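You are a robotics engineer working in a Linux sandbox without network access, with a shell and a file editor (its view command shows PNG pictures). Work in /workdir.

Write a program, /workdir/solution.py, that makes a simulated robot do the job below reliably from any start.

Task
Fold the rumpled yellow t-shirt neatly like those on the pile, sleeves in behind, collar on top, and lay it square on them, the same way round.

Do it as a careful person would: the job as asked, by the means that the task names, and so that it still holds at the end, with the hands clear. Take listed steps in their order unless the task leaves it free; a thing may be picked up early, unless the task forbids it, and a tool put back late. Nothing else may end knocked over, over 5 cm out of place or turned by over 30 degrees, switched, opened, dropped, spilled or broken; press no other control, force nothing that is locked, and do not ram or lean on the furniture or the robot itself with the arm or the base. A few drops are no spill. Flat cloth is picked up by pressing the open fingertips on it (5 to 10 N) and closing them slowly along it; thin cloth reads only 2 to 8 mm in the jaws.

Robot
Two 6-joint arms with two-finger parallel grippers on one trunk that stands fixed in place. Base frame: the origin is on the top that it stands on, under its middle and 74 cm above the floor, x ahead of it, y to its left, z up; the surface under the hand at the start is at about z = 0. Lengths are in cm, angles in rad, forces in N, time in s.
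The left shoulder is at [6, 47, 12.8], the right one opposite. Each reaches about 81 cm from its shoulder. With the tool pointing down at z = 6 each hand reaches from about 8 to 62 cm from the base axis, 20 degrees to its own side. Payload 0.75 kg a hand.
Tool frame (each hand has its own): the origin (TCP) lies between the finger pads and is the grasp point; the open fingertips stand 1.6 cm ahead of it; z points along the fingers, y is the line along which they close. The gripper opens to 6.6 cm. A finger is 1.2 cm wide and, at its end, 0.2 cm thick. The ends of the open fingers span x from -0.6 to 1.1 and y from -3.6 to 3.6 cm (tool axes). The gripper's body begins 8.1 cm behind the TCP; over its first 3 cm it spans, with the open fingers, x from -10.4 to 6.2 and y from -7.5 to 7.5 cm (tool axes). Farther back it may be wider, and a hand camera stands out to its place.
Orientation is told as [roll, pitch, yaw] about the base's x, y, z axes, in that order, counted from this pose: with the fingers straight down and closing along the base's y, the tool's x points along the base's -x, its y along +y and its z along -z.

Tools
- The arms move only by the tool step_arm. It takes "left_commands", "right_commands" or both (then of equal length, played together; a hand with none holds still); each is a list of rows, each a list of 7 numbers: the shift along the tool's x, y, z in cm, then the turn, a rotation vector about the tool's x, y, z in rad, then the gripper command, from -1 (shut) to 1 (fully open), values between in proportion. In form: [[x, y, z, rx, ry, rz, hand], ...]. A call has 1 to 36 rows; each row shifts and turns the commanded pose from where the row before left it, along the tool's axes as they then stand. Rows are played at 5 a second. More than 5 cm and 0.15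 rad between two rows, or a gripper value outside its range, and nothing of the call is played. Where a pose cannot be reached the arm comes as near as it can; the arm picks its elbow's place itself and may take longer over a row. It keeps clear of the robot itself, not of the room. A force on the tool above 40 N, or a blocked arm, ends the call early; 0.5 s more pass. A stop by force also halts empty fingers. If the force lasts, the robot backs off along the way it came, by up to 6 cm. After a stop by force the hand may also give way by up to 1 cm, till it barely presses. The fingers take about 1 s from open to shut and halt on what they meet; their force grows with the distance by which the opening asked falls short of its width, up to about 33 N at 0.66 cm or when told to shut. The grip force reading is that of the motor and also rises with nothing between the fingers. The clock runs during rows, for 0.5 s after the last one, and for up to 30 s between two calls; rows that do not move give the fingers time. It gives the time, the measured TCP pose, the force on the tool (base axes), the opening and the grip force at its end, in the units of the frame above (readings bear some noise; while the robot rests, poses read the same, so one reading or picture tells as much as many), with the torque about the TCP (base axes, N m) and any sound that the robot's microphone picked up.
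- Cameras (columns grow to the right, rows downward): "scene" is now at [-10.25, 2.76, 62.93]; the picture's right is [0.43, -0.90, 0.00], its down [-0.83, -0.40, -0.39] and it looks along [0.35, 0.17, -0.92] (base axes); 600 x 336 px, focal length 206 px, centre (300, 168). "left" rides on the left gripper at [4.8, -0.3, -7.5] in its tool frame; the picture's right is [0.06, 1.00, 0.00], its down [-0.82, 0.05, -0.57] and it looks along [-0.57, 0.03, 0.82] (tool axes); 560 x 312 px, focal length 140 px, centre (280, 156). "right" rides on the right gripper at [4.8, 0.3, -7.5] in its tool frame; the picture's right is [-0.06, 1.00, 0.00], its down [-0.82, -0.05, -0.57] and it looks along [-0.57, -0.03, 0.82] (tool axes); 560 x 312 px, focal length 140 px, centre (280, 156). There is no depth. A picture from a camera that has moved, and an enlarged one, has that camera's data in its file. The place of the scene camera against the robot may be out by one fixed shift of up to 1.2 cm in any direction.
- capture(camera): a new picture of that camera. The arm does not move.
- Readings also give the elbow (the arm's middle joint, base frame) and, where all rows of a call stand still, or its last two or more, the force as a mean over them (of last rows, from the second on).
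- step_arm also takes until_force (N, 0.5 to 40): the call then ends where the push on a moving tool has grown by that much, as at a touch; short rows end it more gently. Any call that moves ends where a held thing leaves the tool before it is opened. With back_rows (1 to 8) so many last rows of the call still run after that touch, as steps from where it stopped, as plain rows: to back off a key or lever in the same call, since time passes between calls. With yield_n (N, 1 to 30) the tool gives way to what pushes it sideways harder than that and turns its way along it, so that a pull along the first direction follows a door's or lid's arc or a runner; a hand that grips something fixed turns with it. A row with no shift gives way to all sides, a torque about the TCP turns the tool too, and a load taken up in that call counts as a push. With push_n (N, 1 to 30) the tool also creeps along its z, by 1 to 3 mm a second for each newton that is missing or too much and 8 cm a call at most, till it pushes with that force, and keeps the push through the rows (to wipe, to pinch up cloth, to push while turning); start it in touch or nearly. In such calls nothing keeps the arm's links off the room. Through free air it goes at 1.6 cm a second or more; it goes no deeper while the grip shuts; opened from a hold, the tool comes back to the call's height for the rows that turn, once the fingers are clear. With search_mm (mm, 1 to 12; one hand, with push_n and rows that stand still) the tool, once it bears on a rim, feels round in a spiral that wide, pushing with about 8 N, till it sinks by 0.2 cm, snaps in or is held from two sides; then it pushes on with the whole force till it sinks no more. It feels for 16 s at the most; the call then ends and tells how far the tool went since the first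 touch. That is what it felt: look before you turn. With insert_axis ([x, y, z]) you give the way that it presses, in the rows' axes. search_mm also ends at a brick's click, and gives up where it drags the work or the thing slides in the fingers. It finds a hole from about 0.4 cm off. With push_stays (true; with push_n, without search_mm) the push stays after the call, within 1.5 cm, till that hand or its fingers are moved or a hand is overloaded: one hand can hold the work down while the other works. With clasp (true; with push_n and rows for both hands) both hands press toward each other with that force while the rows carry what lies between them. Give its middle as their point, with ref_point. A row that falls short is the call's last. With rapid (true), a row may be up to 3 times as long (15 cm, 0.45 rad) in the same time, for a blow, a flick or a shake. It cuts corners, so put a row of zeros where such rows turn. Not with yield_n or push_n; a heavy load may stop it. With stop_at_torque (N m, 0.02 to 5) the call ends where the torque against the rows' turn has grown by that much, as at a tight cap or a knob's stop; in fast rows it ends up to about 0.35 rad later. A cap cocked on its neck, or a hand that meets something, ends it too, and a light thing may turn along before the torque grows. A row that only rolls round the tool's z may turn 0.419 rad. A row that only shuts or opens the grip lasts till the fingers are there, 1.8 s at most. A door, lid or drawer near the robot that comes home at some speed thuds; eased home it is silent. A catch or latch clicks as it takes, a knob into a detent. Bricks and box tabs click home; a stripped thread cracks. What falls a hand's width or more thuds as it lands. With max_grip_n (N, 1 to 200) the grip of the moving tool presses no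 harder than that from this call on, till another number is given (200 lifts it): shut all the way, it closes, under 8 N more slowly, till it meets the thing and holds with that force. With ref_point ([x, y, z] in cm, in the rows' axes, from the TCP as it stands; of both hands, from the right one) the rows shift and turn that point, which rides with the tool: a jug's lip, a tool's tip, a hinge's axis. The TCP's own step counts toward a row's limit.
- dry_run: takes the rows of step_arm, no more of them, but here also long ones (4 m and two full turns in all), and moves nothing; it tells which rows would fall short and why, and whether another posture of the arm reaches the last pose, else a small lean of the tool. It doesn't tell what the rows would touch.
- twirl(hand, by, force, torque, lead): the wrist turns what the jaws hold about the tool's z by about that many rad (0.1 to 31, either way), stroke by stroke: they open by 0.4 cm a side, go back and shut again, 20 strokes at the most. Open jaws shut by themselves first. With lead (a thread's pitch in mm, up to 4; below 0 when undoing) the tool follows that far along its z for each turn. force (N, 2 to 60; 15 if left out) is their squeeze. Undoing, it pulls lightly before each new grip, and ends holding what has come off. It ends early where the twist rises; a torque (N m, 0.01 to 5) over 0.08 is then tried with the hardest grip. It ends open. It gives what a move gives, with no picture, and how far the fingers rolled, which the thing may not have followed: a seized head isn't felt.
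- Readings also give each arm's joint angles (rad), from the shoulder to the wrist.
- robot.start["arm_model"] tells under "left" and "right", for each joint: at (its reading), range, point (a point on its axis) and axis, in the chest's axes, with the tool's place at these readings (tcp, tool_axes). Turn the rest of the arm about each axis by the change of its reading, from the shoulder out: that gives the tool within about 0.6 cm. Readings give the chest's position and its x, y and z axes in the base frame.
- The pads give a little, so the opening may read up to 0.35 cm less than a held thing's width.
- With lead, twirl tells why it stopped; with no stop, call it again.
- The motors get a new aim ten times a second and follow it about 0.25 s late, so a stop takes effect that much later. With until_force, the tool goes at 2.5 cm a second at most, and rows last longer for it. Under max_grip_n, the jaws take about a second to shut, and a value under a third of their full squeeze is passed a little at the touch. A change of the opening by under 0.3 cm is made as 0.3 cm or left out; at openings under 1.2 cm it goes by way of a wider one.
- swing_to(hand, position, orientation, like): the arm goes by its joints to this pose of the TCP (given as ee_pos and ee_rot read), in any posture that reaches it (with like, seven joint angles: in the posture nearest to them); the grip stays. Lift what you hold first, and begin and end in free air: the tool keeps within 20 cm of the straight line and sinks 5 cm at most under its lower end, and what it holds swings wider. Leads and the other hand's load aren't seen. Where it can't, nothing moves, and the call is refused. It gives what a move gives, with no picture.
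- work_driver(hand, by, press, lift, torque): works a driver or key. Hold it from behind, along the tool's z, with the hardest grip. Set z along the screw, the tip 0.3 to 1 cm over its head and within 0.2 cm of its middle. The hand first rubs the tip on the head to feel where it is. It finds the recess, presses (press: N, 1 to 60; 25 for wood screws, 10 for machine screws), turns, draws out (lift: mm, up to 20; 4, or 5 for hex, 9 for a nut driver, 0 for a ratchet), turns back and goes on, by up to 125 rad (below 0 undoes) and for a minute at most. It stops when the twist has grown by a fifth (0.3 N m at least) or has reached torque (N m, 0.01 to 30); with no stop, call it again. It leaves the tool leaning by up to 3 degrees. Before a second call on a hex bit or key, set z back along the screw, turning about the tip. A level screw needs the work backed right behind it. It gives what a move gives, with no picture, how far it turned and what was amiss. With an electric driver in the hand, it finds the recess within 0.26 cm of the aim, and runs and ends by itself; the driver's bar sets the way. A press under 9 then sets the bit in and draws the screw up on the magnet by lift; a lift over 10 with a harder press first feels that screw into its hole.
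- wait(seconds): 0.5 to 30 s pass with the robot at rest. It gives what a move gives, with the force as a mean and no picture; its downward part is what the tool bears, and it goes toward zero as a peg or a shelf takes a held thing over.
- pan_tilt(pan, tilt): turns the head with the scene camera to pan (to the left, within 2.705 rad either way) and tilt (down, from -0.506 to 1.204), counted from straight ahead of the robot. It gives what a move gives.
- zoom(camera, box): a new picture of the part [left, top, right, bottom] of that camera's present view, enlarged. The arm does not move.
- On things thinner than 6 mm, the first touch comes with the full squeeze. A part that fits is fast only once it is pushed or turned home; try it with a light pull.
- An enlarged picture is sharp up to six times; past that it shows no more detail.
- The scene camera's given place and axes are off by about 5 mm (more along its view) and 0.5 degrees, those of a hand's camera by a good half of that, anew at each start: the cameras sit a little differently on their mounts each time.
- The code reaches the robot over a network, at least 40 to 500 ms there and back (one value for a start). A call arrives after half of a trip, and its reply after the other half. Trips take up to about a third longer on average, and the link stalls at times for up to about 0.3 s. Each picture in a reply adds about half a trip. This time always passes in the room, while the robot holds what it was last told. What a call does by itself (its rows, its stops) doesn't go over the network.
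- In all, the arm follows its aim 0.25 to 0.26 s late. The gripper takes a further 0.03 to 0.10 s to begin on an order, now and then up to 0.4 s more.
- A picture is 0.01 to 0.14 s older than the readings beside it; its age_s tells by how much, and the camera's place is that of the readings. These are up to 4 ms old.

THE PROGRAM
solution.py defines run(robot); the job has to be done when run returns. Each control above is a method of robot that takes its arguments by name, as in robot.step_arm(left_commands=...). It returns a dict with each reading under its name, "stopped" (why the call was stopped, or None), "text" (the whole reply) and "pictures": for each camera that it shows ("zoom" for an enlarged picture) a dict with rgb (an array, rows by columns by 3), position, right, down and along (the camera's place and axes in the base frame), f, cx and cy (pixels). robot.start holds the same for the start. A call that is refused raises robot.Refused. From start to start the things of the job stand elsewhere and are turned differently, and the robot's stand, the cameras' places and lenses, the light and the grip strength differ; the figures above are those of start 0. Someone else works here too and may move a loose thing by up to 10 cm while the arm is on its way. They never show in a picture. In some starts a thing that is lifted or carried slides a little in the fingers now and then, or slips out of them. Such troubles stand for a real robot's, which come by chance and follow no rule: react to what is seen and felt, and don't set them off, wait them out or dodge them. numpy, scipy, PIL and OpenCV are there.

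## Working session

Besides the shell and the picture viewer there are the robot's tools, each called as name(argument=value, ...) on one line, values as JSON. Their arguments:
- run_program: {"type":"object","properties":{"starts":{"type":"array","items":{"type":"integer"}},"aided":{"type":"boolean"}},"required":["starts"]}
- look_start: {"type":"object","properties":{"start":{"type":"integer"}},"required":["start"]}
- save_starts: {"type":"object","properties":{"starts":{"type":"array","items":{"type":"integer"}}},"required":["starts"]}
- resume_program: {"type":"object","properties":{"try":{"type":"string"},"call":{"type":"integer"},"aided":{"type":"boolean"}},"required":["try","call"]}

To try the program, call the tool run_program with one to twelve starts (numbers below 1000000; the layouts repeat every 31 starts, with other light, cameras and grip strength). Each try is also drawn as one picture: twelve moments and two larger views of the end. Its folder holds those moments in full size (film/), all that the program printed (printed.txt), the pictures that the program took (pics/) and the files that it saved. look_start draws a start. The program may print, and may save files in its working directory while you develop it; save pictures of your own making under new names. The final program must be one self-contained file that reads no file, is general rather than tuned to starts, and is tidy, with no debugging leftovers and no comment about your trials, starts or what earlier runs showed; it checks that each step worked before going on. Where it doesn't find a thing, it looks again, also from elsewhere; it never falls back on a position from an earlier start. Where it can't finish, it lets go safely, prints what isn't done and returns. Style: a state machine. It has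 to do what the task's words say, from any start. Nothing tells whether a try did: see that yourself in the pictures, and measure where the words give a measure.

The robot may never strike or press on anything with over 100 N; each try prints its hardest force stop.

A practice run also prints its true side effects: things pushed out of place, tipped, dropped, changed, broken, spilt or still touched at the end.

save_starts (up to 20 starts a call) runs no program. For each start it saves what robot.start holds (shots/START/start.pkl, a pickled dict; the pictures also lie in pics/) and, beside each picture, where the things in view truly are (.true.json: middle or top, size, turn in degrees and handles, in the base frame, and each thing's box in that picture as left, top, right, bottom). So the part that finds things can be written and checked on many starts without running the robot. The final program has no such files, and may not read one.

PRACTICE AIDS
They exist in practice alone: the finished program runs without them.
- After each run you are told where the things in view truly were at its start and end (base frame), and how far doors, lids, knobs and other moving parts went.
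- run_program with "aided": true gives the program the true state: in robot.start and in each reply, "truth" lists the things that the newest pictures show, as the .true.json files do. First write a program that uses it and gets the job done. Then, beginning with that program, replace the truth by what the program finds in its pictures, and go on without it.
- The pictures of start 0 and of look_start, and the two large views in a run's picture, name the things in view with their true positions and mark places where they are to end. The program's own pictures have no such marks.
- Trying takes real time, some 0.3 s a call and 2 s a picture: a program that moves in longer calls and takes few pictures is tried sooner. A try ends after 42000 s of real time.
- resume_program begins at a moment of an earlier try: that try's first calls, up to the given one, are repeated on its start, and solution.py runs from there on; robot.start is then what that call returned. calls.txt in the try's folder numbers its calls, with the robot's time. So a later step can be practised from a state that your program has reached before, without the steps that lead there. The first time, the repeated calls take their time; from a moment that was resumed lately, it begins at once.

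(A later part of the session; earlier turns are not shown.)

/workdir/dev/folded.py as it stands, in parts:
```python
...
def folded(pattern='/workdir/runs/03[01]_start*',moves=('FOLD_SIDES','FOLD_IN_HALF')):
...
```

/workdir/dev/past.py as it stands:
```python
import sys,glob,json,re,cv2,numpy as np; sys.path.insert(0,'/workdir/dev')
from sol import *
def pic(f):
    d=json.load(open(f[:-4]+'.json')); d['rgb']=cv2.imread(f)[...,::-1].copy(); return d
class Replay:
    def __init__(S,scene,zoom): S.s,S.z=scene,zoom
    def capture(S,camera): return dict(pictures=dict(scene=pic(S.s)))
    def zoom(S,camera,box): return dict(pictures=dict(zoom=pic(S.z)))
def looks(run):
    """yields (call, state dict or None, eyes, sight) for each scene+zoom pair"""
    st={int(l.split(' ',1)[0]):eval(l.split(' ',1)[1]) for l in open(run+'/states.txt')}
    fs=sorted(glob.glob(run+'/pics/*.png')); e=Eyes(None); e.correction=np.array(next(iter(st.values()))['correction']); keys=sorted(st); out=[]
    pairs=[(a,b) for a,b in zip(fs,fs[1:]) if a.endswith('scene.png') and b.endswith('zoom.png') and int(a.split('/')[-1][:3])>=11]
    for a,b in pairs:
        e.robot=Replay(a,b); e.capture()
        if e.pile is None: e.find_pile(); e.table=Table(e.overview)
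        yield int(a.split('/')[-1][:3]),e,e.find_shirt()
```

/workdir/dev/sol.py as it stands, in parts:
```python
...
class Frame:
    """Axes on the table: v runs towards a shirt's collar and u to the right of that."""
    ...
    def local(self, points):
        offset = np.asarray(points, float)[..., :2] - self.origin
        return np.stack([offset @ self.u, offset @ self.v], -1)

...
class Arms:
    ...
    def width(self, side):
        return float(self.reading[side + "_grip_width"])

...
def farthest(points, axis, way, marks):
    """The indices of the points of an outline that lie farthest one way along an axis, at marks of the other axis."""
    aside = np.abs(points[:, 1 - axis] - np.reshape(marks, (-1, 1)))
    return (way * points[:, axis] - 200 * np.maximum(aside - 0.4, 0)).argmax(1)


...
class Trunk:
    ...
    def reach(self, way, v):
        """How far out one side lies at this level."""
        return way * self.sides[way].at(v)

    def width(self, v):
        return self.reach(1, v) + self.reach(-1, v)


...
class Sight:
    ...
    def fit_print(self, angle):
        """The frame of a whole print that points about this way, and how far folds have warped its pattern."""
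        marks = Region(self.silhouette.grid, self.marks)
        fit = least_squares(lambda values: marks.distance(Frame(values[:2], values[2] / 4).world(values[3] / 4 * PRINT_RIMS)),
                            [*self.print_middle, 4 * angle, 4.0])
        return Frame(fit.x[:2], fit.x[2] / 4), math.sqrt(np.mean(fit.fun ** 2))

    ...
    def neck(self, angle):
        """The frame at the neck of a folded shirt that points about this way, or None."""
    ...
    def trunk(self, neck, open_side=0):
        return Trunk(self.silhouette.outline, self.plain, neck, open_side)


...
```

```bash
cd /workdir; for s in 152 126 131 146 149; do echo == $s; awk '/SHAKE_OUT$/{n++} n>=2' runs/032_start$s/log.txt | grep -E "far end|truth|plan|SHAKE|look" | grep -v "carry" | cut -c1-200 | head -16; done; ls runs/032_start146/pics | tr '\n' ' ' | cut -c1-1500
```

```text
== 152
[87] 157s/3963 SHAKE_OUT
   plan [15.4, 16.1] 0.5 ['left', ([32.0, 19.0], 38)] {'l': [(-44, 10), (-54, 72), (-54, 12)]} 0.1s
   far end [30.4] [99] 178s/4489
       truth  neck (-4.4 -18.1 0.8) own (-3.3 -13.6 0.4) (0.9 -27.0 0.6) (5.0 -27.7 0.3) (0.4 -15.0 4.4) top 7.2 open 0.25 corners (1.0 0.8 6.0) (-7.7 -8.1 1.9) (1.0 -28.0 1.2) (10.2 -21.7 1.0)
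   plan [13.4, 18.3] 0.5 ['left', ([32.0, 19.0], 38)] {'l': [(-112, 20), (-92, 72), (-52, 12)]} 0.1s
   far end [39.0] [113] 205s/5244
       truth  neck (0.5 -20.0 1.1) own (-3.5 -24.6 3.9) (-0.6 -2.0 5.9) (2.8 -0.2 5.5) (-7.1 -34.0 0.1) top 8.3 open 0.28 corners (2.9 0.4 6.7) (-3.4 0.1 5.5) (-8.6 -33.6 0.5) (-4.3 -36.3 0.3)
   plan [27.7, 13.1] 0.6 [([32.0, 16.0], -22)] {'l': [(-52, 12), (-13, 12), (-13, 12)], 'r': [(50, 30), (89, 36), (89, 12)]} 0.3s
[126] 231s/6348 look area 518 print 0 collar 0.31 up hems [38.9, 59.4]
       truth  neck (11.9 -0.7 0.6) own (17.0 -4.5 3.3) (-6.7 -5.9 2.2) (-10.7 -4.1 1.6) (31.2 -6.5 0.1) top 5.3 open 0.33 corners (-7.3 -1.4 0.9) (-11.1 -6.9 1.6) (19.4 -16.5 1.0) (32.1 -3.7 1.2)
   plan [315.4, 11.9] 1.5 [([33.0, 16.0], 7)] {'r': [(40, 45), (74, 48), (74, 48)], 'l': [(-82, 20), (-48, 24), (-48, 12)]} 0.3s
[152] 274s/7214 look area 512 print 0 collar 0.34 up hems [22.6, 37.0]
       truth  neck (11.2 -1.8 0.8) own (15.8 -5.2 3.5) (-8.9 -6.2 2.4) (-12.3 -6.3 1.0) (29.7 -5.3 0.1) top 4.5 open 0.33 corners (-7.0 -0.7 2.4) (-13.5 -8.8 1.4) (18.3 -16.8 1.0) (30.1 -2.4 1.2)
== 126
[85] 143s/3480 SHAKE_OUT
   plan [9.6, 12.3] 0.4 ['left', ([32.0, 19.0], 38)] {'l': [(-125, 10), (-95, 72), (-55, 12)]} 0.1s
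   far end [29.9] [98] 164s/3919
       truth  neck (-4.3 -12.5 0.2) own (0.5 -16.5 0.5) (-1.9 -9.6 1.7) (-6.6 -11.6 1.9) (-6.7 -25.7 0.1) top 7.8 open 0.26 corners (1.8 1.2 6.2) (-7.0 -1.5 3.3) (-6.2 -26.5 1.8) (6.5 -21.9 0.7)
   plan [10.2, 12.1] 0.7 ['left', ([32.0, 19.0], 38)] {'l': [(-130, 10), (-100, 72), (-60, 12)]} 0.1s
   far end [43.6] [112] 189s/4486
       truth  neck (0.4 -22.4 2.7) own (-0.4 -26.7 3.0) (1.8 -37.7 0.2) (-7.7 -39.9 0.1) (1.4 -0.4 6.3) top 8.1 open 0.38 corners (2.0 -0.4 7.2) (-2.5 0.3 5.4) (-10.9 -39.2 1.2) (4.3 -36.7 1.2)
   plan [22.2, 9.9] 0.5 [([34.0, 14.0], -22)] {'l': [(-60, 12), (-20, 12), (-20, 12)], 'r': [(57, 25), (87, 36), (87, 12)]} 0.3s
[125] 211s/5174 look area 1198 print 70 collar 0.41 up hems [3.6, 9.8]
       truth  neck (2.5 -5.5 0.2) own (-15.5 -34.4 0.8) (12.5 -32.0 0.2) (24.3 -2.4 1.0) (-21.2 -2.4 0.3) top 3.0 open 0.75 corners (-21.9 -1.4 0.9) (-15.5 -34.4 0.8) (13.9 -33.8 0.2) (24.3 -1.1 0.2)
   plan [137.8, 5.4] 1.0 [([37.0, 12.0], 0)] {'r': [(42, 20), (68, 48), (68, 36)], 'l': [(-79, 20), (-53, 24), (-53, 12)]} 0.3s
[140] 240s/6045 look area 1091 print 63 collar 0.30 up hems [1.1, 11.7]
       truth  neck (2.1 -6.5 0.2) own (-16.6 -29.7 0.3) (12.8 -28.1 0.2) (19.6 -9.1 1.3) (-22.6 -2.8 0.4) top 3.6 open 0.7 corners (17.4 -3.4 0.6) (-23.4 -0.9 0.7) (-16.6 -29.7 0.3) (13.6 -28.9 0.2)
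   plan [50.2, 5.4] 2.4 [([33.0, 12.0], 0)] {'r': [(71, 5), (70, 84), (70, 12)], 'l': [(-79, 10), (-80, 60), (-80, 12)]} 0.3s
[155] 268s/6630 look area 1329 print 62 collar 0.08 up hems [2.2, 12.7]
       truth  neck (-0.3 -0.1 0.2) own (-16.5 -40.8 0.2) (13.0 -39.9 0.2) (10.0 -10.9 0.2) (-19.1 -11.9 0.1) top 3.4 open 0.85 corners (-16.2 -5.0 1.3) (-16.5 -40.8 0.2) (13.0 -41.7 0.5) (14.9 -5.2 1.
== 131
[84] 141s/3578 SHAKE_OUT
   plan [5.4, 7.6] 0.4 ['left', ([34.0, 17.0], 38)] {'l': [(-93, 20), (-83, 72), (-53, 12)]} 0.1s
   far end [42.0] [97] 163s/4028
       truth  neck (-2.7 -3.4 0.8) own (-9.7 -38.3 0.2) (0.5 -34.7 0.2) (-4.8 -8.5 1.5) (-4.8 -21.4 0.6) top 7.5 open 0.35 corners (2.4 0.3 6.9) (-6.3 -2.2 4.4) (-10.6 -39.0 0.4) (1.4 -36.0 1.2)
   plan [5.1, 17.0] 1.0 [([47.0, -6.0], -172)] {'l': [(-53, 12), (-10, 60), (-10, 12)], 'r': [(58, 25), (71, 60), (61, 12)]} 0.2s
[112] 190s/4871 look area 682 print 0 collar 0.43 none hems [13.9, 17.3]
[112] 190s/4872 SHAKE_OUT
   plan [5.4, 7.6] 0.3 ['right', ([40.0, -15.0], -38)] {'r': [(49, 20), (49, 84), (49, 12)]} 0.2s
   far end [43.3] [124] 209s/5348
       truth  neck (2.8 -37.9 0.2) own (1.6 1.2 4.4) (-0.7 -8.7 0.2) (-1.4 -33.6 0.8) (-0.3 -24.7 0.1) top 7.4 open 0.35 corners (-4.3 -1.3 3.5) (-6.4 -35.9 0.7) (7.5 -41.1 3.3) (2.4 1.6 3.7)
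   plan [3.2, 15.1] 1.2 [([27.0, 27.0], -30)] {'r': [(49, 12), (28, 60), (38, 12)], 'l': [(-28, 15), (-59, 0), (-39, 0)]} 0.3s
[138] 236s/6311 look area 815 print 51 collar 0.35 up hems [11.0, 17.2]
       truth  neck (-0.9 -2.5 1.9) own (-16.4 -43.7 0.6) (-20.0 -25.1 0.4) (-1.2 -1.7 2.2) (-23.7 -11.0 0.1) top 4.4 open 0.53 corners (8.0 -5.3 1.5) (-5.6 -0.8 0.2) (-17.5 -43.9 1.0) (-13.5 -43.6 1.7
   no plan [(199.2, 1916.6), (494.8, 7550.8)]
[139] 236s/6316 SHAKE_OUT
   plan [5.4, 7.6] 0.5 ['left', ([34.0, 17.0], 38)] {'l': [(30, 0), (-10, 72), (-30, 12)]} 0.1s
== 146
[114] 195s/4628 SHAKE_OUT
   plan [6.4, 8.1] 0.4 ['left', ([34.0, 17.0], 38)] {'l': [(-90, 20), (-80, 72), (-60, 12)]} 0.1s
   far end [44.5] [126] 216s/5121
       truth  neck (4.2 -3.1 1.5) own (-1.4 -28.8 0.6) (-6.0 -40.9 0.2) (5.3 -16.5 0.1) (-4.8 -8.1 0.1) top 8.1 open 0.32 corners (2.9 1.3 4.3) (-2.8 1.0 5.1) (-7.0 -41.4 1.8) (-5.7 -41.9 0.2)
   plan [6.2, 17.8] 0.6 [([39.0, 10.0], 158)] {'l': [(-60, 12), (-21, 48), (-21, 12)], 'r': [(49, 15), (88, 36), (88, 12)]} 0.2s
[145] 251s/6108 look area 718 print 14 collar 0.35 none hems [6.7, 14.3]
[145] 251s/6108 SHAKE_OUT
   plan [6.4, 8.1] 0.4 ['left', ([34.0, 17.0], 38)] {'l': [(15, 5), (-15, 72), (-35, 12)]} 0.1s
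   far end [47.4] [158] 272s/6560
       truth  neck (2.6 -2.2 3.9) own (-4.5 -34.4 0.4) (-3.2 -45.0 1.4) (2.6 -15.0 0.6) (-6.9 -10.2 0.3) top 8.0 open 0.34 corners (4.6 -3.7 2.0) (-3.2 -0.4 5.1) (-6.1 -43.4 1.0) (-2.3 -45.5 1.2)
   plan [6.2, 17.8] 0.4 [([39.0, 10.0], 158)] {'l': [(-35, 12), (-2, 48), (-2, 12)], 'r': [(50, 5), (84, 24), (84, 12)]} 0.3s
[171] 296s/6916 look area 810 print 0 collar 0.40 none hems [5.8, 12.2]
== 149
[57] 96s/2600 SHAKE_OUT
   plan [7.6, 9.9] 0.3 ['left', ([34.0, 17.0], 38)] {'l': [(-25, 5), (-45, 72), (-45, 12)]} 0.1s
   far end [33.6] [69] 117s/3125
       truth  neck (-5.7 -23.4 4.0) own (-1.7 -32.2 1.6) (1.7 -12.7 0.2) (8.7 -11.1 0.6) (-3.7 -28.6 0.1) top 6.2 open 0.29 corners (9.4 -9.7 1.0) (-2.4 -0.5 3.4) (-15.2 -25.4 2.3) (-1.7 -32.2 1.6)
   plan [6.1, 10.7] 0.6 ['left', ([34.0, 17.0], 38)] {'l': [(-114, 20), (-84, 72), (-54, 12)]} 0.1s
   far end [38.3] [82] 143s/3825
       truth  neck (4.3 -21.4 0.2) own (2.4 -1.2 6.1) (4.2 -23.5 0.9) (-6.1 -33.7 0.3) (-1.7 -0.4 4.4) top 7.5 open 0.28 corners (1.6 -0.1 6.2) (-3.7 0.3 4.6) (-7.8 -32.0 0.4) (-0.3 -36.5 2.3)
   plan [18.6, 5.9] 0.4 [([32.0, 14.0], -22)] {'l': [(-54, 12), (-22, 12), (-22, 12)], 'r': [(39, 20), (72, 36), (72, 12)]} 0.3s
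[95] 168s/4727 look area 511 print 0 collar 0.37 none hems [44.7, 46.6]
[95] 168s/4727 SHAKE_OUT
   plan [7.6, 9.9] 0.9 ['left', ([34.0, 17.0], 38)] {'l': [(-77, 50), (-77, 72), (-57, 12)]} 0.1s
   far end [46.7] [108] 191s/5359
       truth  neck (4.3 -10.3 0.2) own (3.8 -44.6 0.6) (-6.0 -21.9 0.1) (2.4 -3.4 4.5) (-0.7 -28.7 0.1) top 7.0 open 0.36 corners (0.5 0.8 4.0) (-3.0 -0.4 4.9) (3.8 -44.6 0.6) (5.5 -44.1 1.6)
   plan [7.3, 19.2] 0.4 [([42.0, 9.0], 165)] {'l': [(-57, 12), (-25, 48), (-25, 12)], 'r': [(48, 5), (80, 36), (80, 0)]} 0.3s
[121] 216s/6259 look area 788 print 0 collar 0.17 down hems [27.3, 28.8]
       truth  neck (0.8 -0.4 0.6) own (17.7 -40.8 0.6) (15.3 -15.8 0.2) (-6.9 -4.8 1.4) (21.7 -13.1 0.3) top 3.4 open 0.52 corners (-4.7 0.8 0.2) (-13.6 -4.2 1.2) (17.7 -40.8 0.6) (23.6 -13.5 0.9)
000_left.json 000_left.png 000_right.json 000_right.png 000_scene.json 000_scene.png 003_scene.json 003_scene.png 005_zoom.json 005_zoom.png 006_zoom.json 006_zoom.png 009_zoom.json 009_zoom.png 010_zoom.json 010_zoom.png 012_scene.json 012_scene.png 013_zoom.json 013_zoom.png 026_scene.json 026_scene.png 027_zoom.json 027_zoom.png 044_scene.json 044_scene.png 045_zoom.json 045_zoom.png 074_scene.json 074_scene.png 075_zoom.json 075_zoom.png 089_zoom.json 089_zoom.png 097_scene.json 097_scene.png 098_zoom.json 098_zoom.png 111_zoom.json 111_zoom.png 119_scene.json 119_scene.png 120_zoom.json 120_zoom.png 136_scene.json 136_scene.png 137_zoom.json 137_zoom.png 149_scene.json 149_scene.png 150_zoom.json 150_zoom.png 170_scene.json 170_scene.png 171_zoom.json 171_zoom.png 184_scene.json 184_scene.png 185_zoom.json 185_zoom.png 198_scene.json 198_scene.png 199_zoom.json 199_zoom.png 
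```

```bash
cd /workdir; for d in runs/03[012]_start*; do awk -v d=${d##*/} '/(LAY_ON_PILE|SHIFT_PACKET)$/{f=1} /(SHAKE_OUT|TAKE_OFF_PILE|LAY_BY_SHOULDERS|CHECK_PILE)$/{f=0} f&&/press/{print d,$0}' $d/log.txt; done | sed 's/_start/_/; s/  */ /g' | cut -c1-170; awk '/LAY_ON_PILE$/{f=1} f' runs/031_start109/log.txt | grep -E "carry|laid|plan|truth" | head -14 | cut -c1-220
```

```text
030_12 press l r=42 tilt=32 z5.0 F3>z3.6 F4>z1.1 F7>z1.1 F14>z0.7 F2 13s
030_12 press l r=42 tilt=32 z5.5 F4>z4.0 F3>z1.1 F7>z1.1 F14>z0.6 F0>z0.3 F6 e[-0. 0.5] W0.44 14s
030_12 press r r=61 tilt=32 z4.2 F3>z2.8 F3>z0.8 F2>z0.7 F15>z0.7 F10>z-0.0 F4>z-0.4 F10 e[ 0.9 -0.8] W0.52 15s
030_35 press l r=40 tilt=32 z5.0 F3>z3.5 F4>z1.2 F4>z1.1 F12>z1.1 F14>z0.6 F1>z0.4 F4 e[-0.5 -0. ] W0.43 14s
030_35 press r r=65 tilt=32 z4.8 F-1>z3.6 F3>z1.2 F14>z1.2 F8>z0.5 F8>z0.8 F9 e[ 0.6 -0.4] W0.36 13s
030_36 press l r=39 tilt=32 z4.6 F2>z3.1 F3>z1.2 F4>z1.2 F22>z1.2 F13>z1.4 F11>z1.2 F6 e[-0.1 0.4] W0.76 17s
030_36 press r r=50 tilt=32 z4.8 F3>z3.3 F2>z1.1 F4>z0.9 F14>z0.9 F14>z1.1 F9>z0.6 F6 e[ 0.2 -0.3] W0.84 13s
030_40 press l r=44 tilt=32 z5.2 F2>z3.6 F2>z1.1 F6>z1.1 F19>z0.5 F2 14s
030_40 press l r=44 tilt=32 z5.5 F3>z3.9 F4>z1.1 F7>z1.1 F17>z0.5 F2 13s
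030_40 press l r=43 tilt=32 z5.2 F3>z3.9 F2>z1.1 F12>z1.1 F12>z0.5 F1>z0.3 F11 e[-0.1 1.3] W0.53 14s
030_40 press r r=58 tilt=32 z4.2 F3>z2.9 F3>z0.8 F3>z0.5 F14>z0.5 F11>z-0.0 F4>z-0.6 F4 e[ 0.2 -0.5] W0.28 16s
030_45 press l r=40 tilt=32 z5.1 F4>z3.7 F4>z1.2 F4>z0.8 F10>z0.9 F12>z0.5 F5>z0.4 F6 e[-0.4 0.7] W0.48 17s
030_45 press l r=41 tilt=32 z5.1 F3>z3.6 F3>z1.3 F4>z0.8 F4>z0.9 F20>z0.8 F14>z0.5 F4>z0.3 F5 e[-0.6 0.3] W0.81 18s
030_45 press r r=49 tilt=32 z5.5 F4>z4.0 F4>z0.9 F6>z0.9 F16>z0.9 F9>z0.6 F6>z0.4 F4 e[-0. -0.3] W0.74 15s
030_46 press l r=42 tilt=32 z5.4 F3>z3.8 F3>z1.2 F4>z1.0 F14>z1.0 F13>z0.5 F2 14s
030_46 press l r=43 tilt=32 z5.5 F3>z4.0 F3>z1.1 F3>z1.1 F17>z1.1 F13>z0.5 F1>z0.3 F4 e[-0.2 0.4] W0.44 14s
030_46 press r r=61 tilt=32 z4.0 F-1>z3.0 F3>z1.3 F14>z1.3 F9>z0.7 F6>z0.9 F9 e[ 0.5 -0.5] W0.44 13s
030_50 press l r=53 tilt=32 z5.1 F3>z3.5 F3>z0.9 F7>z0.9 F15>z0.4 F3>z0.1 F8 e[0.1 0. ] W0.35 15s
030_50 press r r=51 tilt=32 z4.9 F3>z3.3 F3>z1.1 F9>z1.1 F13>z0.5 F2>z0.3 F9 e[-0.3 -0.4] W0.46 13s
030_55 press l r=41 tilt=32 z5.2 F3>z3.7 F3>z1.1 F3>z0.9 F16>z0.9 F10>z0.7 F6>z0.6 F5 e[-0.2 0.4] W0.69 16s
030_55 press r r=48 tilt=32 z4.7 F2>z3.2 F2>z1.0 F3>z0.4 F10>z0.4 F13>z0.3 F4 15s
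030_55 press l r=41 tilt=32 z5.1 F3>z3.5 F4>z1.1 F4>z1.0 F15>z1.0 F11>z0.7 F5>z0.5 F6 e[0.1 0.5] W0.63 15s
030_55 press r r=49 tilt=32 z4.6 F2>z3.0 F2>z1.0 F3>z0.5 F12>z0.5 F11>z0.2 F4>z-0.1 F5 e[-0.2 -0.6] W0.71 15s
030_56 press l r=42 tilt=32 z5.3 F3>z3.8 F3>z1.3 F11>z1.3 F13>z0.7 F2 12s
030_56 press l r=42 tilt=32 z5.6 F3>z4.0 F3>z1.2 F12>z1.2 F14>z0.8 F1>z0.7 F6 e[0. 0.4] W0.50 12s
030_56 press r r=60 tilt=32 z4.3 F3>z2.8 F3>z0.8 F6>z0.8 F16>z0.8 F12>z0.3 F2 13s
030_56 press l r=42 tilt=32 z5.6 F3>z4.1 F2>z1.2 F10>z1.2 F12>z0.7 F1>z0.7 F11 e[0.2 0.7] W0.60 12s
030_56 press r r=61 tilt=32 z4.3 F3>z2.8 F4>z0.8 F7>z0.8 F14>z0.3 F1 12s
030_57 press l r=49 tilt=32 z5.2 F3>z3.7 F3>z1.2 F5>z1.2 F14>z1.2 F13>z0.6 F6>z0.6 F10 e[0.9 0.6] W0.48 16s
030_57 press r r=52 tilt=32 z4.9 F3>z3.5 F4>z1.2 F11>z1.2 F13>z0.6 F2 12s
030_57 press l r=49 tilt=32 z5.0 F3>z3.5 F3>z1.2 F11>z1.2 F11>z0.7 F6>z0.7 F8 e[0.3 0.4] W0.45 13s
030_57 press r r=53 tilt=32 z4.4 F4>z3.0 F3>z1.2 F10>z1.2 F12>z0.6 F3 12s
030_57 press l r=49 tilt=32 z5.2 F3>z3.6 F3>z1.2 F11>z1.2 F13>z0.7 F5>z0.6 F10 e[0.7 0.5] W0.51 13s
030_57 press r r=53 tilt=32 z4.7 F3>z3.1 F3>z1.2 F10>z1.2 F14>z0.7 F2>z0.3 F7 e[-0.5 0.1] W0.38 13s
030_60 press l r=33 tilt=32 z5.3 F3>z3.7 F3>z1.2 F4>z0.8 F3>z0.8 F16>z0.8 F11>z0.5 F7>z0.2 F4 e[-0. 0.4] W0.73 24s
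030_60 press r r=60 tilt=32 z4.4 F3>z2.9 F2>z1.0 F6>z1.0 F16>z0.8 F6>z0.6 F8 e[-0.6 -0.2] W0.86 19s
030_74 press l r=42 tilt=32 z5.5 F3>z4.0 F3>z1.1 F13>z1.1 F10>z0.6 F2 17s
030_74 press l r=43 tilt=32 z5.7 F3>z4.1 F3>z1.1 F13>z1.2 F12>z0.6 F1>z0.3 F4 e[-0.1 0.3] W0.44 15s
030_74 press r r=61 tilt=32 z4.3 F2>z2.9 F3>z0.8 F3>z0.7 F15>z0.7 F14>z0.0 F1>z-0.4 F8 e[ 0.9 -0.6] W0.37 16s
031_106 press l r=39 tilt=32 z5.2 F4>z3.8 F4>z1.2 F5>z1.1 F16>z1.1 F9>z0.8 F4>z0.9 F7 e[-0.4 0.3] W0.76 14s
031_106 press r r=48 tilt=32 z5.5 F3>z4.0 F3>z1.0 F4>z0.9 F17>z0.9 F12>z0.5 F4>z0.3 F5 e[-0.1 -0.4] W0.76 14s
031_109 press l r=40 tilt=32 z5.0 F2>z3.4 F5>z1.4 F13>z1.4 F11>z1.2 F5>z0.9 F6 e[0.2 0.8] W0.80 16s
031_109 press r r=46 tilt=32 z4.7 F3>z3.3 F3>z1.5 F15>z1.5 F10>z1.3 F6>z1.4 F8 e[ 0.5 -0.4] W0.68 14s
031_111 press l r=44 tilt=32 z5.2 F3>z3.7 F4>z1.1 F3>z0.9 F12>z0.9 F14>z0.7 F6>z1.3 F15 e[-0.8 -0.8] W0.54 15s
031_111 press l r=49 tilt=32 z5.3 F3>z3.8 F3>z1.0 F4>z0.9 F15>z0.9 F11>z0.8 F9>z1.3 F12 e[-0.5 -0.3] W0.93 14s
031_111 press l r=41 tilt=32 z5.0 F3>z3.4 F3>z1.1 F3>z1.0 F14>z1.0 F14>z0.5 F7>z1.3 F18 e[-0.8 -0.7] W0.78 14s
031_111 press r r=55 tilt=32 z4.3 F2>z2.8 F3>z1.1 F8>z1.0 F13>z0.7 F9>z0.7 F12 e[ 0.4 -0.1] W0.72 13s
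031_112 press l r=33 tilt=32 z5.2 F3>z3.7 F3>z1.2 F3>z0.9 F9>z0.9 F11>z0.7 F6>z0.4 F9 e[0. 0.2] W0.66 18s
031_112 press r r=59 tilt=32 z4.2 F2>z2.8 F2>z1.1 F7>z1.1 F16>z0.8 F3>z1.0 F4 e[-1. 0.1] W0.70 17s
031_121 press l r=31 tilt=32 z5.2 F3>z3.8 F4>z1.1 F2>z0.8 F4>z0.8 F20>z0.8 F4>z0.3 F2>z0.1 F3>z0.1 F16>z0.1 F14 19s
031_121 press l r=30 tilt=32 z5.1 F3>z3.6 F3>z1.2 F4>z0.9 F4>z0.7 F9>z0.7 F17>z0.5 F1 15s
031_121 press l r=29 tilt=32 z5.4 F4>z3.7 F3>z1.2 F3>z0.8 F3>z0.7 F17>z0.7 F13>z0.4 F-0 12s
031_121 press l r=29 tilt=32 z5.1 F3>z3.5 F2>z1.3 F4>z1.1 F4>z0.8 F3>z0.7 F15>z0.7 F10>z0.4 F1 12s
031_123 press l r=31 tilt=32 z5.1 F3>z3.5 F3>z1.3 F3>z1.0 F4>z0.9 F17>z0.9 F11>z0.7 F4>z0.7 F4 e[-0.4 0.3] W0.68 19s
031_123 press r r=55 tilt=32 z4.4 F3>z2.7 F3>z0.9 F3>z0.9 F15>z0.9 F12>z0.8 F6>z0.5 F7 e[ 0.2 -0.4] W0.80 16s
031_93 press l r=30 tilt=32 z5.5 F3>z4.0 F3>z1.3 F4>z1.2 F21>z1.2 F12>z1.2 F11>z1.0 F4 e[0. 0.4] W0.71 13s
031_93 press l r=26 tilt=32 z5.1 F3>z3.6 F3>z1.3 F3>z1.2 F15>z1.2 F13>z0.9 F4>z0.9 F4 e[-0.4 0.3] W0.68 16s
031_93 press r r=62 tilt=32 z4.7 F3>z3.2 F3>z0.9 F3>z0.7 F14>z0.7 F12>z0.5 F5>z0.2 F8 e[-0.3 -0.3] W0.68 14s
031_95 press l r=33 tilt=32 z4.9 F3>z3.4 F3>z1.2 F4>z1.0 F12>z1.0 F16>z0.7 F4 18s
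031_95 press l r=33 tilt=32 z5.1 F2>z3.6 F3>z1.2 F4>z1.0 F10>z1.0 F14>z0.8 F3>z0.6 F3 e[-0.1 0.5] W0.84 18s
031_95 press r r=54 tilt=32 z4.6 F3>z3.0 F3>z1.5 F14>z1.5 F12>z1.4 F5>z1.3 F3 e[ 0.2 -0.4] W0.86 14s
031_96 press r r=53 tilt=32 z5.1 F2>z3.6 F3>z1.1 F9>z1.1 F14>z0.9 F9>z1.1 F10 e[0.1 0.2] W0.99 18s
031_96 press l r=51 tilt=32 z4.8 F3>z3.2 F4>z1.1 F3>z1.1 F16>z1.1 F12>z0.8 F7>z0.4 F7 e[-0.8 0.3] W0.29 15s
031_96 press l r=47 tilt=32 z5.0 F3>z3.6 F2>z1.1 F9>z1.1 F13>z0.7 F5>z0.7 F10 e[0.1 0.2] W0.46 14s
031_96 press l r=45 tilt=32 z5.2 F4>z3.6 F4>z1.1 F6>z1.1 F16>z0.7 F3>z0.7 F11 e[-0.8 -0.6] W0.42 14s
031_97 press l r=31 tilt=32 z4.8 F2>z3.4 F4>z1.2 F4>z1.1 F13>z1.1 F14>z0.9 F3>z0.8 F1 e[-0.4 0.3] W0.68 22s
031_97 press r r=56 tilt=32 z4.8 F3>z3.4 F2>z1.2 F13>z1.2 F13>z1.0 F6>z0.9 F6 e[-0.1 -0.5] W0.65 16s
032_125 press l r=47 tilt=32 z4.8 F3>z3.3 F3>z1.2 F4>z0.9 F13>z0.9 F14>z0.9 F7>z0.9 F10 e[-0.5 0. ] W0.87 16s
032_125 press r r=49 tilt=32 z5.1 F4>z3.6 F4>z1.0 F3>z0.8 F11>z0.8 F14>z0.8 F13>z0.2 F8 e[ 0.2 -0.3] W0.69 16s
032_125 press l r=44 tilt=32 z4.9 F4>z3.4 F3>z1.1 F3>z0.9 F14>z0.9 F12>z0.7 F8>z0.7 F10 e[-0.3 -0. ] W0.76 14s
032_125 press r r=53 tilt=32 z5.3 F3>z3.7 F3>z0.8 F7>z0.8 F14>z0.5 F9>z-0.1 F6 e[ 0.6 -0.7] W0.39 13s
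032_125 press l r=44 tilt=32 z4.9 F3>z3.5 F3>z1.0 F4>z0.9 F15>z0.9 F15>z0.5 F3>z0.3 F11 e[-1.6 -0.2] W0.87 14s
032_125 press r r=54 tilt=32 z5.1 F3>z3.7 F3>z0.8 F6>z0.7 F11>z0.4 F10>z-0.0 F7 e[ 0.6 -0.5] W0.62 14s
032_127 press l r=46 tilt=32 z5.0 F3>z3.4 F3>z1.0 F5>z1.0 F18>z1.0 F11>z0.7 F6>z0.3 F6 e[-1.1 0.2] W0.53 19s
032_127 press l r=47 tilt=32 z5.0 F2>z3.5 F4>z1.0 F6>z1.0 F17>z1.0 F11>z0.7 F6>z0.6 F9 e[-0.4 0.2] W0.84 19s
032_127 press r r=53 tilt=32 z5.0 F3>z3.5 F3>z1.1 F11>z1.1 F11>z0.8 F9>z1.1 F9 e[ 0.5 -0.3] W0.87 19s
032_134 press r r=46 tilt=32 z5.0 F3>z3.6 F3>z1.1 F4>z1.0 F16>z1.1 F12>z1.1 F12>z0.9 F8 e[ 0.3 -0.5] W0.87 18s
032_134 press r r=43 tilt=32 z5.2 F3>z3.7 F4>z1.2 F3>z1.1 F14>z1.1 F14>z1.1 F12>z0.9 F11 e[ 0.4 -0.3] W0.75 15s
032_134 press l r=55 tilt=32 z4.8 F4>z3.4 F3>z1.0 F8>z1.0 F14>z0.7 F4>z0.4 F7 e[-0.5 0.4] W0.75 14s
032_134 press r r=47 tilt=32 z5.3 F3>z3.7 F3>z1.0 F3>z0.2 F4>z-0.1 F9>z-0.1 F10>z0.7 F24>z0.1 F6 e[ 3.2 -2.7] W2.43 15s
032_137 press l r=41 tilt=32 z5.0 F4>z3.6 F4>z1.1 F3>z1.1 F20>z1.1 F10>z0.8 F6>z0.8 F6 e[-0.2 0.4] W0.37 23s
032_137 press l r=41 tilt=32 z5.2 F2>z3.7 F4>z1.1 F9>z1.1 F11>z0.8 F4>z0.7 F6 e[-0.4 0.1] W0.71 18s
032_137 press r r=48 tilt=32 z5.6 F3>z4.0 F3>z1.1 F5>z0.9 F14>z0.9 F11>z0.5 F4>z0.3 F6 e[ 0.1 -0.4] W0.78 16s
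032_139 press l r=36 tilt=32 z5.2 F4>z3.7 F4>z1.2 F4>z0.9 F4>z0.7 F16>z0.7 F12>z0.4 F3>z0.1 F4 e[0.2 0.4] W0.63 19s
032_139 press r r=49 tilt=32 z5.8 F2>z4.3 F3>z1.3 F11>z1.3 F14>z1.0 F4>z0.9 F8 e[ 0.1 -0.2] W0.57 13s
032_140 press l r=40 tilt=35 z4.9 F3>z3.4 F3>z1.4 F6>z1.4 F16>z1.4 F13>z1.1 F3>z0.9 F2 e[-0.3 0.2] W0.75 16s
032_140 press r r=47 tilt=32 z4.9 F3>z3.4 F2>z1.5 F14>z1.5 F11>z1.3 F7>z1.5 F8 e[ 0.6 -0.3] W0.75 13s
032_154 press l r=31 tilt=35 z5.3 F3>z3.6 F4>z1.4 F3>z1.2 F8>z1.2 F15>z0.9 F1>z0.5 F5 e[-0.2 0.6] W0.70 17s
032_154 press r r=56 tilt=32 z5.0 F2>z3.3 F3>z0.9 F3>z0.9 F17>z0.9 F16>z0.7 F6>z0.4 F9 e[ 0.4 -0.6] W0.79 13s
   plan [0.0, 4.0, 10.0, 20.0] 33.5 droop 0.27 [] {'l': ['sw12', '46/-15/-6', '88/-0/24', '60/0/0'], 'r': ['sw0', '46/-15/-6', '46/-15/-6', '32/-15/-6']} 1.1s
     carry [101] 189s/7815 l [16.5 10.2 23.1] lag[-0.2  0.3 -1.1] w0.72 q[ 1.1 -0.4  2.1  0.4  0.7  1.4] | r [19.2 -0.3 23.5] lag[-0.3 -0.2 -0.7] w0.54 q[1.  0.2 1.5 0.8 1.2 0.5]
       truth hands(0.0 0.0 23.3) neck (-0.4 4.2 6.6) own (-8.1 1.3 10.1) (2.1 2.3 1.3) (1.0 2.7 6.6) (-0.1 2.8 8.6) top 25.4 open 0.15 
     carry [106] 196s/8374 l [ 33.2 -26.5  25. ] lag[ 0.  -0.1 -1.1] w0.70 q[1.1 0.9 0.7 1.3 0.2 0.4] | r [ 29.7 -36.7  26. ] lag[-0.2  0.  -0.2] w0.54 q[-0.2 -0.4  2.   0.8  1.7  0.1]
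       truth hands(0.0 0.0 25.5) neck (0.9 3.8 8.8) own (-5.8 0.1 11.5) (-1.1 -1.6 6.4) (2.2 3.1 9.1) (1.1 3.0 10.8) top 26.6 open 0.14 
     carry [108] 198s/8519 l [ 32.1 -26.3  18.8] lag[ 0.4 -0.  -0.6] w0.70 q[1.1 1.  0.7 1.2 0.4 0.2] | r [ 28.6 -36.4  18.6] lag[ 0.1 -0.2  0. ] w0.54 q[-0.2 -0.3  2.3  0.8  1.5 -0.1]
       truth hands(0.0 0.0 18.7) neck (0.8 4.2 6.4) own (-5.6 0.8 6.6) (-1.2 -0.3 6.4) (2.1 4.1 6.3) (1.0 3.1 7.1) top 19.2 open 0.15 
     carry [110] 200s/8711 l [ 27.3 -25.2  12.3] lag[-0.1 -0.2 -0.3] w0.70 q[1.1 1.  0.7 1.3 0.7 0.2] | r [ 24.4 -34.9  12. ] lag[ 0.2 -0.2  0.2] w0.54 q[-0.2 -0.4  2.5  0.9  1.3 -0.2]
       truth hands(0.0 0.0 12.2) neck (1.0 8.8 6.4) own (-5.6 5.8 6.5) (-1.2 4.4 6.3) (2.3 8.5 6.3) (1.1 7.5 7.1) top 13.0 open 0.2 
     carry [112] 202s/8938 l [ 25.9 -23.5   7.9] lag[ 1.6  0.1 -0. ] w0.73 q[1.1 1.  0.8 1.  0.6 0.5] | r [ 21.2 -33.5   8. ] lag[ 0.7 -0.2  0.5] w0.56 q[ 0.  -0.5  2.6  0.7  1.1 -0. ]
       truth hands(0.0 0.0 8.0) neck (0.2 11.7 6.4) own (-6.0 7.7 6.6) (-1.5 6.9 6.4) (1.4 11.5 6.3) (0.6 10.4 7.3) top 11.8 open 0.22 
     laid [113] 202s/8984 l err[1.7 0.2 0.2] w0.73 | r err[0.5 0.1 0.3] w0.56
       truth  neck (-2.7 3.0 6.4) own (-9.3 -0.6 6.5) (-4.8 -1.7 6.4) (-1.7 2.8 6.3) (-2.5 1.7 7.2) top 11.7 open 0.23 corners (-13.0 3.7 6.0) (-10.7 -12.8 7.6) (5.9 -11.4 7.8) (7.1 5.0 6.4)
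   no plan [(216.5, 2682.0), (40.3, 121.2)]
```

```bash
cd /workdir; cat > /tmp/pk.py <<'E'
import sys; sys.path.insert(0,'/workdir/dev')
from folded import *
for name,n,d,e,s,T in folded('/workdir/runs/03[012]_start*'):
    F=Frame(d['laid_in'][:2],d['laid_in'][2]); nk=s.neck(F.angle) if s else None
    if nk is None: print(name,n,'no neck'); continue
    t=s.trunk(nk); off=abs(t.reach(1,-5)-t.reach(-1,-5)-t.frame.local(s.print_middle)[0])/2
    mark,warp=s.fit_print(t.frame.angle)
    sh=[t.outline[farthest(t.outline,1,1,w*7.5)[0],1] for w in (-1,1)]
    print(name,n,'P' if t.length<30 else 'S','len %.1f w %.1f/%.1f off %.1f warp %.2f rot %.2f hem %.2f bulge %.1f %.1f shoulders %.1f %.1f'%(t.length+t.top,t.width(-4),t.width(3-t.length),off,warp,mark.angle-t.frame.angle,t.hem.slope,t.sides[-1].bulge,t.sides[1].bulge,*sh), 'top',T.get('top_z'))
E
python /tmp/pk.py
```

```text
030_12 70 S len 44.5 w 17.2/13.3 off 1.3 warp 0.22 rot -0.02 hem -0.10 bulge 1.3 0.2 shoulders -0.1 -1.5 top 2.9
030_12 87 S len 44.1 w 17.4/13.5 off 1.4 warp 0.18 rot -0.02 hem -0.10 bulge 1.2 0.3 shoulders 0.1 -1.5 top 2.7
030_35 82 S len 43.9 w 15.3/11.3 off 0.9 warp 0.20 rot -0.00 hem 0.10 bulge 0.4 1.2 shoulders -0.5 -4.6 top 3.4
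030_36 71 S len 44.0 w 16.7/11.3 off 1.0 warp 0.27 rot -0.09 hem -0.04 bulge 0.5 0.7 shoulders 0.7 0.2 top 3.4
030_36 85 P len 22.8 w 17.5/14.9 off 1.5 warp 0.22 rot -0.05 hem 0.01 bulge 0.2 0.4 shoulders 0.5 -0.9 top 4.8
030_45 69 S len 43.4 w 16.9/11.8 off 0.4 warp 0.23 rot -0.04 hem -0.03 bulge 1.3 0.3 shoulders 1.3 0.1 top 2.9
030_45 83 P len 23.2 w 18.1/14.8 off 0.3 warp 0.14 rot -0.03 hem 0.00 bulge 0.4 0.1 shoulders 1.0 -0.4 top 4.3
030_45 98 P len 23.1 w 18.3/14.1 off 0.3 warp 0.15 rot -0.05 hem -0.02 bulge 1.1 0.1 shoulders 1.1 -0.8 top 4.3
030_50 74 S len 44.0 w 16.6/12.2 off 0.1 warp 0.13 rot -0.03 hem -0.05 bulge 0.8 0.1 shoulders 0.4 0.4 top 2.6
030_55 70 S len 43.8 w 16.3/12.1 off 0.4 warp 0.22 rot -0.02 hem -0.02 bulge 1.4 0.2 shoulders 0.2 0.6 top 2.7
030_55 84 P len 22.5 w 17.1/14.2 off 1.0 warp 0.12 rot -0.03 hem 0.01 bulge 0.5 0.2 shoulders 0.3 0.3 top 4.1
030_55 112 P len 22.5 w 17.4/13.6 off 1.0 warp 0.17 rot -0.02 hem 0.01 bulge 0.5 0.4 shoulders 0.2 0.4 top 4.2
030_56 85 S len 44.2 w 17.5/10.9 off 0.5 warp 0.16 rot -0.03 hem 0.02 bulge 0.2 0.7 shoulders 0.7 -0.1 top 2.3
030_56 102 S len 43.3 w 17.8/11.1 off 0.7 warp 0.18 rot 0.02 hem -0.01 bulge 0.3 0.2 shoulders 0.3 0.6 top 2.4
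030_56 127 S len 42.9 w 17.8/11.1 off 0.6 warp 0.22 rot 0.05 hem -0.01 bulge 0.5 0.2 shoulders -0.0 0.8 top 2.8
030_57 70 S len 43.9 w 16.8/12.3 off 0.5 warp 0.16 rot 0.05 hem 0.07 bulge 0.4 0.4 shoulders -10.2 0.1 top 2.7
030_57 97 S len 43.0 w 16.7/12.2 off 0.5 warp 0.18 rot 0.06 hem 0.08 bulge 0.3 0.4 shoulders -5.1 0.2 top 2.7
030_57 120 S len 43.0 w 16.7/12.2 off 0.7 warp 0.17 rot 0.07 hem 0.07 bulge 0.3 0.3 shoulders -5.0 0.3 top 2.6
030_60 70 S len 44.8 w 16.2/12.6 off 0.8 warp 0.30 rot 0.02 hem 0.10 bulge 0.2 0.6 shoulders -9.8 0.3 top 3.3
030_60 85 P len 24.1 w 16.1/15.1 off 0.9 warp 0.20 rot 0.09 hem -0.10 bulge 0.1 0.5 shoulders -3.3 -0.0 top 4.7
030_74 70 S len 44.6 w 17.6/12.0 off 0.9 warp 0.21 rot -0.02 hem -0.01 bulge 0.8 0.3 shoulders 0.2 -0.1 top 2.8
030_74 88 S len 44.1 w 17.7/12.3 off 1.0 warp 0.19 rot -0.00 hem -0.05 bulge 1.0 0.4 shoulders 0.4 -0.1 top 2.9
031_100 73 S len 43.6 w 19.2/17.5 off 0.5 warp 0.21 rot -0.02 hem -0.11 bulge 1.1 0.2 shoulders 1.5 0.7 top 2.7
031_100 87 P len 23.0 w 22.2/19.5 off 1.4 warp 0.39 rot -0.04 hem 0.02 bulge 0.2 0.9 shoulders 0.9 -0.4 top 3.8
031_106 69 S len 44.6 w 17.9/16.6 off 1.3 warp 0.27 rot -0.07 hem -0.02 bulge 1.5 0.3 shoulders 1.3 -21.1 top 3.4
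031_106 88 S len 44.1 w 18.0/18.2 off 0.2 warp 0.29 rot -0.11 hem -0.06 bulge 1.5 0.3 shoulders 1.7 1.8 top 3.8
031_106 103 P len 23.6 w 19.8/18.0 off 0.0 warp 0.19 rot -0.06 hem -0.04 bulge 0.2 0.4 shoulders 1.0 0.9 top 3.9
031_109 69 S len 43.9 w 18.3/14.9 off 0.2 warp 0.28 rot -0.05 hem 0.04 bulge 1.4 0.2 shoulders -0.2 0.2 top 2.9
031_109 83 P len 24.0 w 19.7/16.6 off 0.1 warp 0.13 rot 0.00 hem -0.01 bulge 0.6 0.1 shoulders -0.5 -0.0 top 3.9
031_111 196 S len 43.2 w 19.4/17.3 off 0.4 warp 0.14 rot 0.06 hem 0.12 bulge 0.2 0.2 shoulders 0.4 0.1 top 2.6
031_111 211 P len 23.9 w 19.0/19.3 off 0.3 warp 0.14 rot 0.06 hem -0.07 bulge 0.2 0.9 shoulders 0.7 -1.1 top 4.4
031_111 226 P len 23.7 w 19.4/18.5 off 0.2 warp 0.23 rot 0.10 hem -0.00 bulge 0.2 0.7 shoulders 0.5 -1.0 top 4.0
031_111 252 P len 23.7 w 19.6/18.4 off 0.0 warp 0.20 rot 0.10 hem -0.02 bulge 0.2 0.7 shoulders 0.6 -1.1 top 4.0
031_112 74 S len 43.3 w 20.7/16.5 off 1.1 warp 0.20 rot 0.02 hem -0.05 bulge 0.6 0.3 shoulders 0.3 -0.1 top 2.4
031_112 93 S len 43.3 w 19.0/14.9 off 1.1 warp 0.13 rot 0.02 hem 0.07 bulge 1.1 0.3 shoulders -0.3 0.2 top 2.4
031_112 107 P len 23.2 w 19.5/17.5 off 0.8 warp 0.14 rot -0.00 hem -0.02 bulge 0.1 0.4 shoulders 0.1 -0.2 top 3.5
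031_121 102 S len 42.9 w 18.1/17.9 off 1.9 warp 0.22 rot 0.05 hem -0.01 bulge 1.1 0.4 shoulders 0.0 -0.5 top 2.9
031_121 122 S len 43.3 w 14.5/14.2 off 1.2 warp 0.37 rot -0.17 hem -0.04 bulge 0.1 4.0 shoulders 1.7 -0.6 top 4.4
031_121 141 S len 44.0 w 17.6/14.6 off 1.1 warp 0.32 rot 0.11 hem 0.03 bulge 0.5 0.5 shoulders 1.0 -0.5 top 4.1
031_121 156 P len 22.6 w 19.3/17.4 off 0.9 warp 0.28 rot -0.05 hem -0.01 bulge 0.6 0.2 shoulders 1.1 -1.2 top 6.1
031_121 179 P len 22.8 w 19.3/17.7 off 1.2 warp 0.32 rot -0.04 hem 0.02 bulge 0.3 0.2 shoulders 0.9 -1.1 top 5.8
031_121 198 P len 22.9 w 19.3/17.7 off 1.3 warp 0.31 rot -0.04 hem 0.02 bulge 0.4 0.2 shoulders 0.9 -1.1 top 5.8
031_121 216 P len 23.0 w 19.3/17.7 off 1.2 warp 0.31 rot -0.04 hem 0.01 bulge 0.3 0.2 shoulders 0.9 -1.1 top 5.8
031_123 70 S len 43.6 w 19.0/17.6 off 1.9 warp 0.21 rot -0.06 hem -0.08 bulge 0.1 0.3 shoulders 0.5 0.0 top 4.4
031_123 84 P len 22.6 w 20.3/18.7 off 2.8 warp 0.14 rot -0.01 hem -0.03 bulge 0.5 0.3 shoulders 1.7 -8.3 top 4.6
031_93 111 S len 43.7 w 17.1/14.3 off 0.2 warp 0.18 rot 0.05 hem -0.03 bulge 1.0 0.3 shoulders -0.4 1.4 top 2.6
031_93 126 P len 22.5 w 18.3/16.1 off 0.2 warp 0.14 rot -0.02 hem 0.03 bulge 0.3 0.1 shoulders -0.3 0.7 top 4.1
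031_93 141 P len 22.8 w 18.3/16.0 off 0.3 warp 0.17 rot 0.04 hem 0.00 bulge 0.4 0.2 shoulders -0.7 0.9 top 3.7
031_95 72 S len 44.5 w 17.9/16.1 off 0.2 warp 0.16 rot -0.07 hem 0.02 bulge 0.2 0.7 shoulders 1.2 -0.6 top 2.4
031_95 86 P len 24.1 w 18.2/17.6 off 0.2 warp 0.11 rot 0.02 hem -0.02 bulge 0.2 0.1 shoulders 0.8 -0.5 top 3.6
031_95 106 P len 24.3 w 18.2/17.1 off 0.1 warp 0.12 rot 0.03 hem -0.01 bulge 0.3 0.1 shoulders 0.8 -0.6 top 3.7
031_96 86 S len 44.5 w 20.5/16.0 off 1.2 warp 0.16 rot 0.09 hem 0.16 bulge 0.8 0.3 shoulders -0.6 0.4 top 2.3
031_96 105 S len 44.5 w 19.4/15.4 off 1.3 warp 0.17 rot 0.08 hem 0.09 bulge 1.3 0.2 shoulders -0.7 0.8 top 2.4
031_96 119 P len 24.3 w 20.1/19.4 off 1.3 warp 0.15 rot 0.04 hem 0.00 bulge 0.4 0.1 shoulders -0.7 0.3 top 3.4
031_96 135 P len 23.7 w 20.6/19.1 off 1.4 warp 0.17 rot 0.04 hem 0.04 bulge 0.6 0.1 shoulders -1.1 0.8 top 3.8
031_96 148 P len 23.5 w 19.9/19.0 off 1.0 warp 0.18 rot 0.02 hem 0.06 bulge 0.5 0.4 shoulders -1.0 0.5 top 3.7
031_96 159 P len 23.9 w 20.2/18.6 off 0.9 warp 0.16 rot 0.05 hem 0.09 bulge 0.4 0.9 shoulders -1.1 0.6 top 3.5
031_96 170 P len 23.7 w 20.1/18.6 off 0.7 warp 0.15 rot 0.06 hem 0.09 bulge 0.4 1.0 shoulders -1.0 0.6 top 3.5
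031_97 82 S len 43.8 w 16.9/15.9 off 0.2 warp 0.22 rot -0.06 hem 0.05 bulge 0.1 0.7 shoulders 1.2 0.8 top 2.4
031_97 96 P len 23.7 w 17.5/16.5 off 0.6 warp 0.11 rot 0.00 hem -0.04 bulge 0.4 0.1 shoulders 1.0 -0.3 top 3.6
032_125 123 S len 43.5 w 19.0/17.2 off 0.5 warp 0.18 rot 0.02 hem 0.13 bulge 0.2 0.3 shoulders -0.4 0.2 top 3.4
032_125 137 P len 23.5 w 18.5/19.4 off 0.4 warp 0.26 rot 0.02 hem -0.07 bulge 0.1 0.6 shoulders -0.6 -0.3 top 4.5
032_125 153 P len 23.8 w 18.5/18.9 off 0.0 warp 0.23 rot 0.06 hem -0.05 bulge 0.1 0.8 shoulders -0.2 0.2 top 4.4
032_125 167 P len 23.7 w 18.5/19.0 off 0.6 warp 0.19 rot 0.06 hem -0.09 bulge 0.2 1.0 shoulders -0.5 -0.0 top 4.2
032_125 187 P len 23.2 w 18.8/17.3 off 0.5 warp 0.21 rot 0.05 hem -0.04 bulge 0.4 1.4 shoulders -0.0 -0.4 top 4.4
032_126 71 S len 43.6 w 18.6/17.6 off 1.3 warp 0.26 rot 0.04 hem 0.17 bulge 0.3 0.7 shoulders 0.0 -0.9 top 3.3
032_126 85 P len 23.3 w 19.7/21.8 off 1.7 warp 0.15 rot 0.09 hem -0.05 bulge 1.8 0.3 shoulders -0.1 -2.3 top 4.4
032_127 85 S len 43.3 w 20.1/16.1 off 0.5 warp 0.34 rot 0.03 hem 0.06 bulge 0.1 0.4 shoulders -0.5 0.3 top 3.2
032_127 99 P len 23.7 w 21.7/19.2 off 0.4 warp 0.20 rot -0.05 hem 0.03 bulge 0.1 0.2 shoulders -0.1 -0.5 top 4.1
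032_127 114 P len 23.6 w 22.3/18.1 off 0.4 warp 0.20 rot -0.00 hem 0.05 bulge 0.2 0.3 shoulders -0.4 -0.2 top 4.0
032_131 70 S len 44.0 w 16.9/16.2 off 1.1 warp 0.25 rot 0.06 hem 0.08 bulge 0.1 0.4 shoulders -3.8 -0.5 top 2.9
032_131 84 P len 22.1 w 20.2/16.8 off 0.6 warp 0.22 rot 0.00 hem 0.07 bulge 1.5 0.5 shoulders 0.5 -0.1 top 3.8
032_134 103 S len 43.6 w 19.5/16.0 off 0.8 warp 0.14 rot -0.03 hem -0.02 bulge 0.3 0.2 shoulders -1.0 0.1 top 3.4
032_134 117 P len 23.4 w 20.4/19.3 off 0.5 warp 0.23 rot 0.02 hem 0.07 bulge 0.4 0.3 shoulders -1.1 0.2 top 4.5
032_134 133 P len 23.7 w 19.9/19.5 off 1.4 warp 0.26 rot 0.02 hem 0.07 bulge 0.3 0.2 shoulders -5.0 -0.2 top 4.3
032_134 148 P len 23.8 w 20.0/19.4 off 1.9 warp 0.28 rot 0.03 hem 0.08 bulge 0.3 0.2 shoulders -9.7 -1.2 top 4.4
032_137 69 S len 43.3 w 20.0/15.6 off 1.4 warp 0.22 rot -0.03 hem -0.02 bulge 0.2 0.2 shoulders 0.4 -0.8 top 2.7
032_137 83 P len 22.7 w 19.7/17.7 off 1.5 warp 0.15 rot -0.01 hem -0.02 bulge 0.5 0.2 shoulders 0.0 -0.9 top 4.0
032_137 99 P len 22.5 w 19.8/17.4 off 1.3 warp 0.13 rot -0.03 hem -0.05 bulge 0.9 0.3 shoulders -0.0 -0.7 top 4.0
032_139 87 S len 44.1 w 18.9/15.0 off 0.2 warp 0.18 rot -0.01 hem 0.07 bulge 0.2 1.2 shoulders 2.0 0.4 top 2.5
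032_139 101 P len 24.4 w 20.6/18.2 off 0.5 warp 0.14 rot 0.00 hem 0.02 bulge 0.1 0.1 shoulders 0.5 -0.5 top 3.7
032_140 85 S len 43.3 w 18.1/14.9 off 0.0 warp 0.20 rot -0.02 hem -0.06 bulge 1.2 0.1 shoulders -0.0 0.1 top 2.3
032_140 99 P len 24.0 w 19.3/16.6 off 0.3 warp 0.13 rot -0.03 hem -0.04 bulge 0.3 0.1 shoulders -0.1 -0.3 top 3.8
032_146 80 S len 43.0 w 21.1/16.9 off 1.2 warp 0.20 rot -0.07 hem -0.03 bulge 0.8 0.3 shoulders 0.1 0.1 top 2.6
032_146 99 S len 43.5 w 19.1/17.6 off 1.3 warp 0.21 rot -0.07 hem -0.12 bulge 1.2 0.2 shoulders 0.2 0.2 top 2.2
032_146 114 P len 21.7 w 21.8/18.3 off 1.6 warp 0.13 rot -0.07 hem 0.01 bulge 0.7 0.3 shoulders -0.2 0.0 top 3.4
032_152 72 S len 45.5 w 20.1/15.8 off 0.3 warp 0.18 rot -0.05 hem -0.04 bulge 0.3 0.6 shoulders 0.9 -1.0 top 2.8
032_152 87 P len 22.9 w 21.0/19.1 off 0.6 warp 0.10 rot 0.03 hem 0.12 bulge 0.1 0.1 shoulders 0.2 -0.8 top 3.9
032_154 70 S len 45.5 w 18.6/16.3 off 0.7 warp 0.19 rot -0.02 hem -0.04 bulge 0.2 0.2 shoulders 0.9 -0.5 top 2.9
032_154 84 P len 22.4 w 20.1/18.4 off 1.1 warp 0.10 rot 0.04 hem 0.00 bulge 0.2 0.2 shoulders 0.2 -0.6 top 4.2
```

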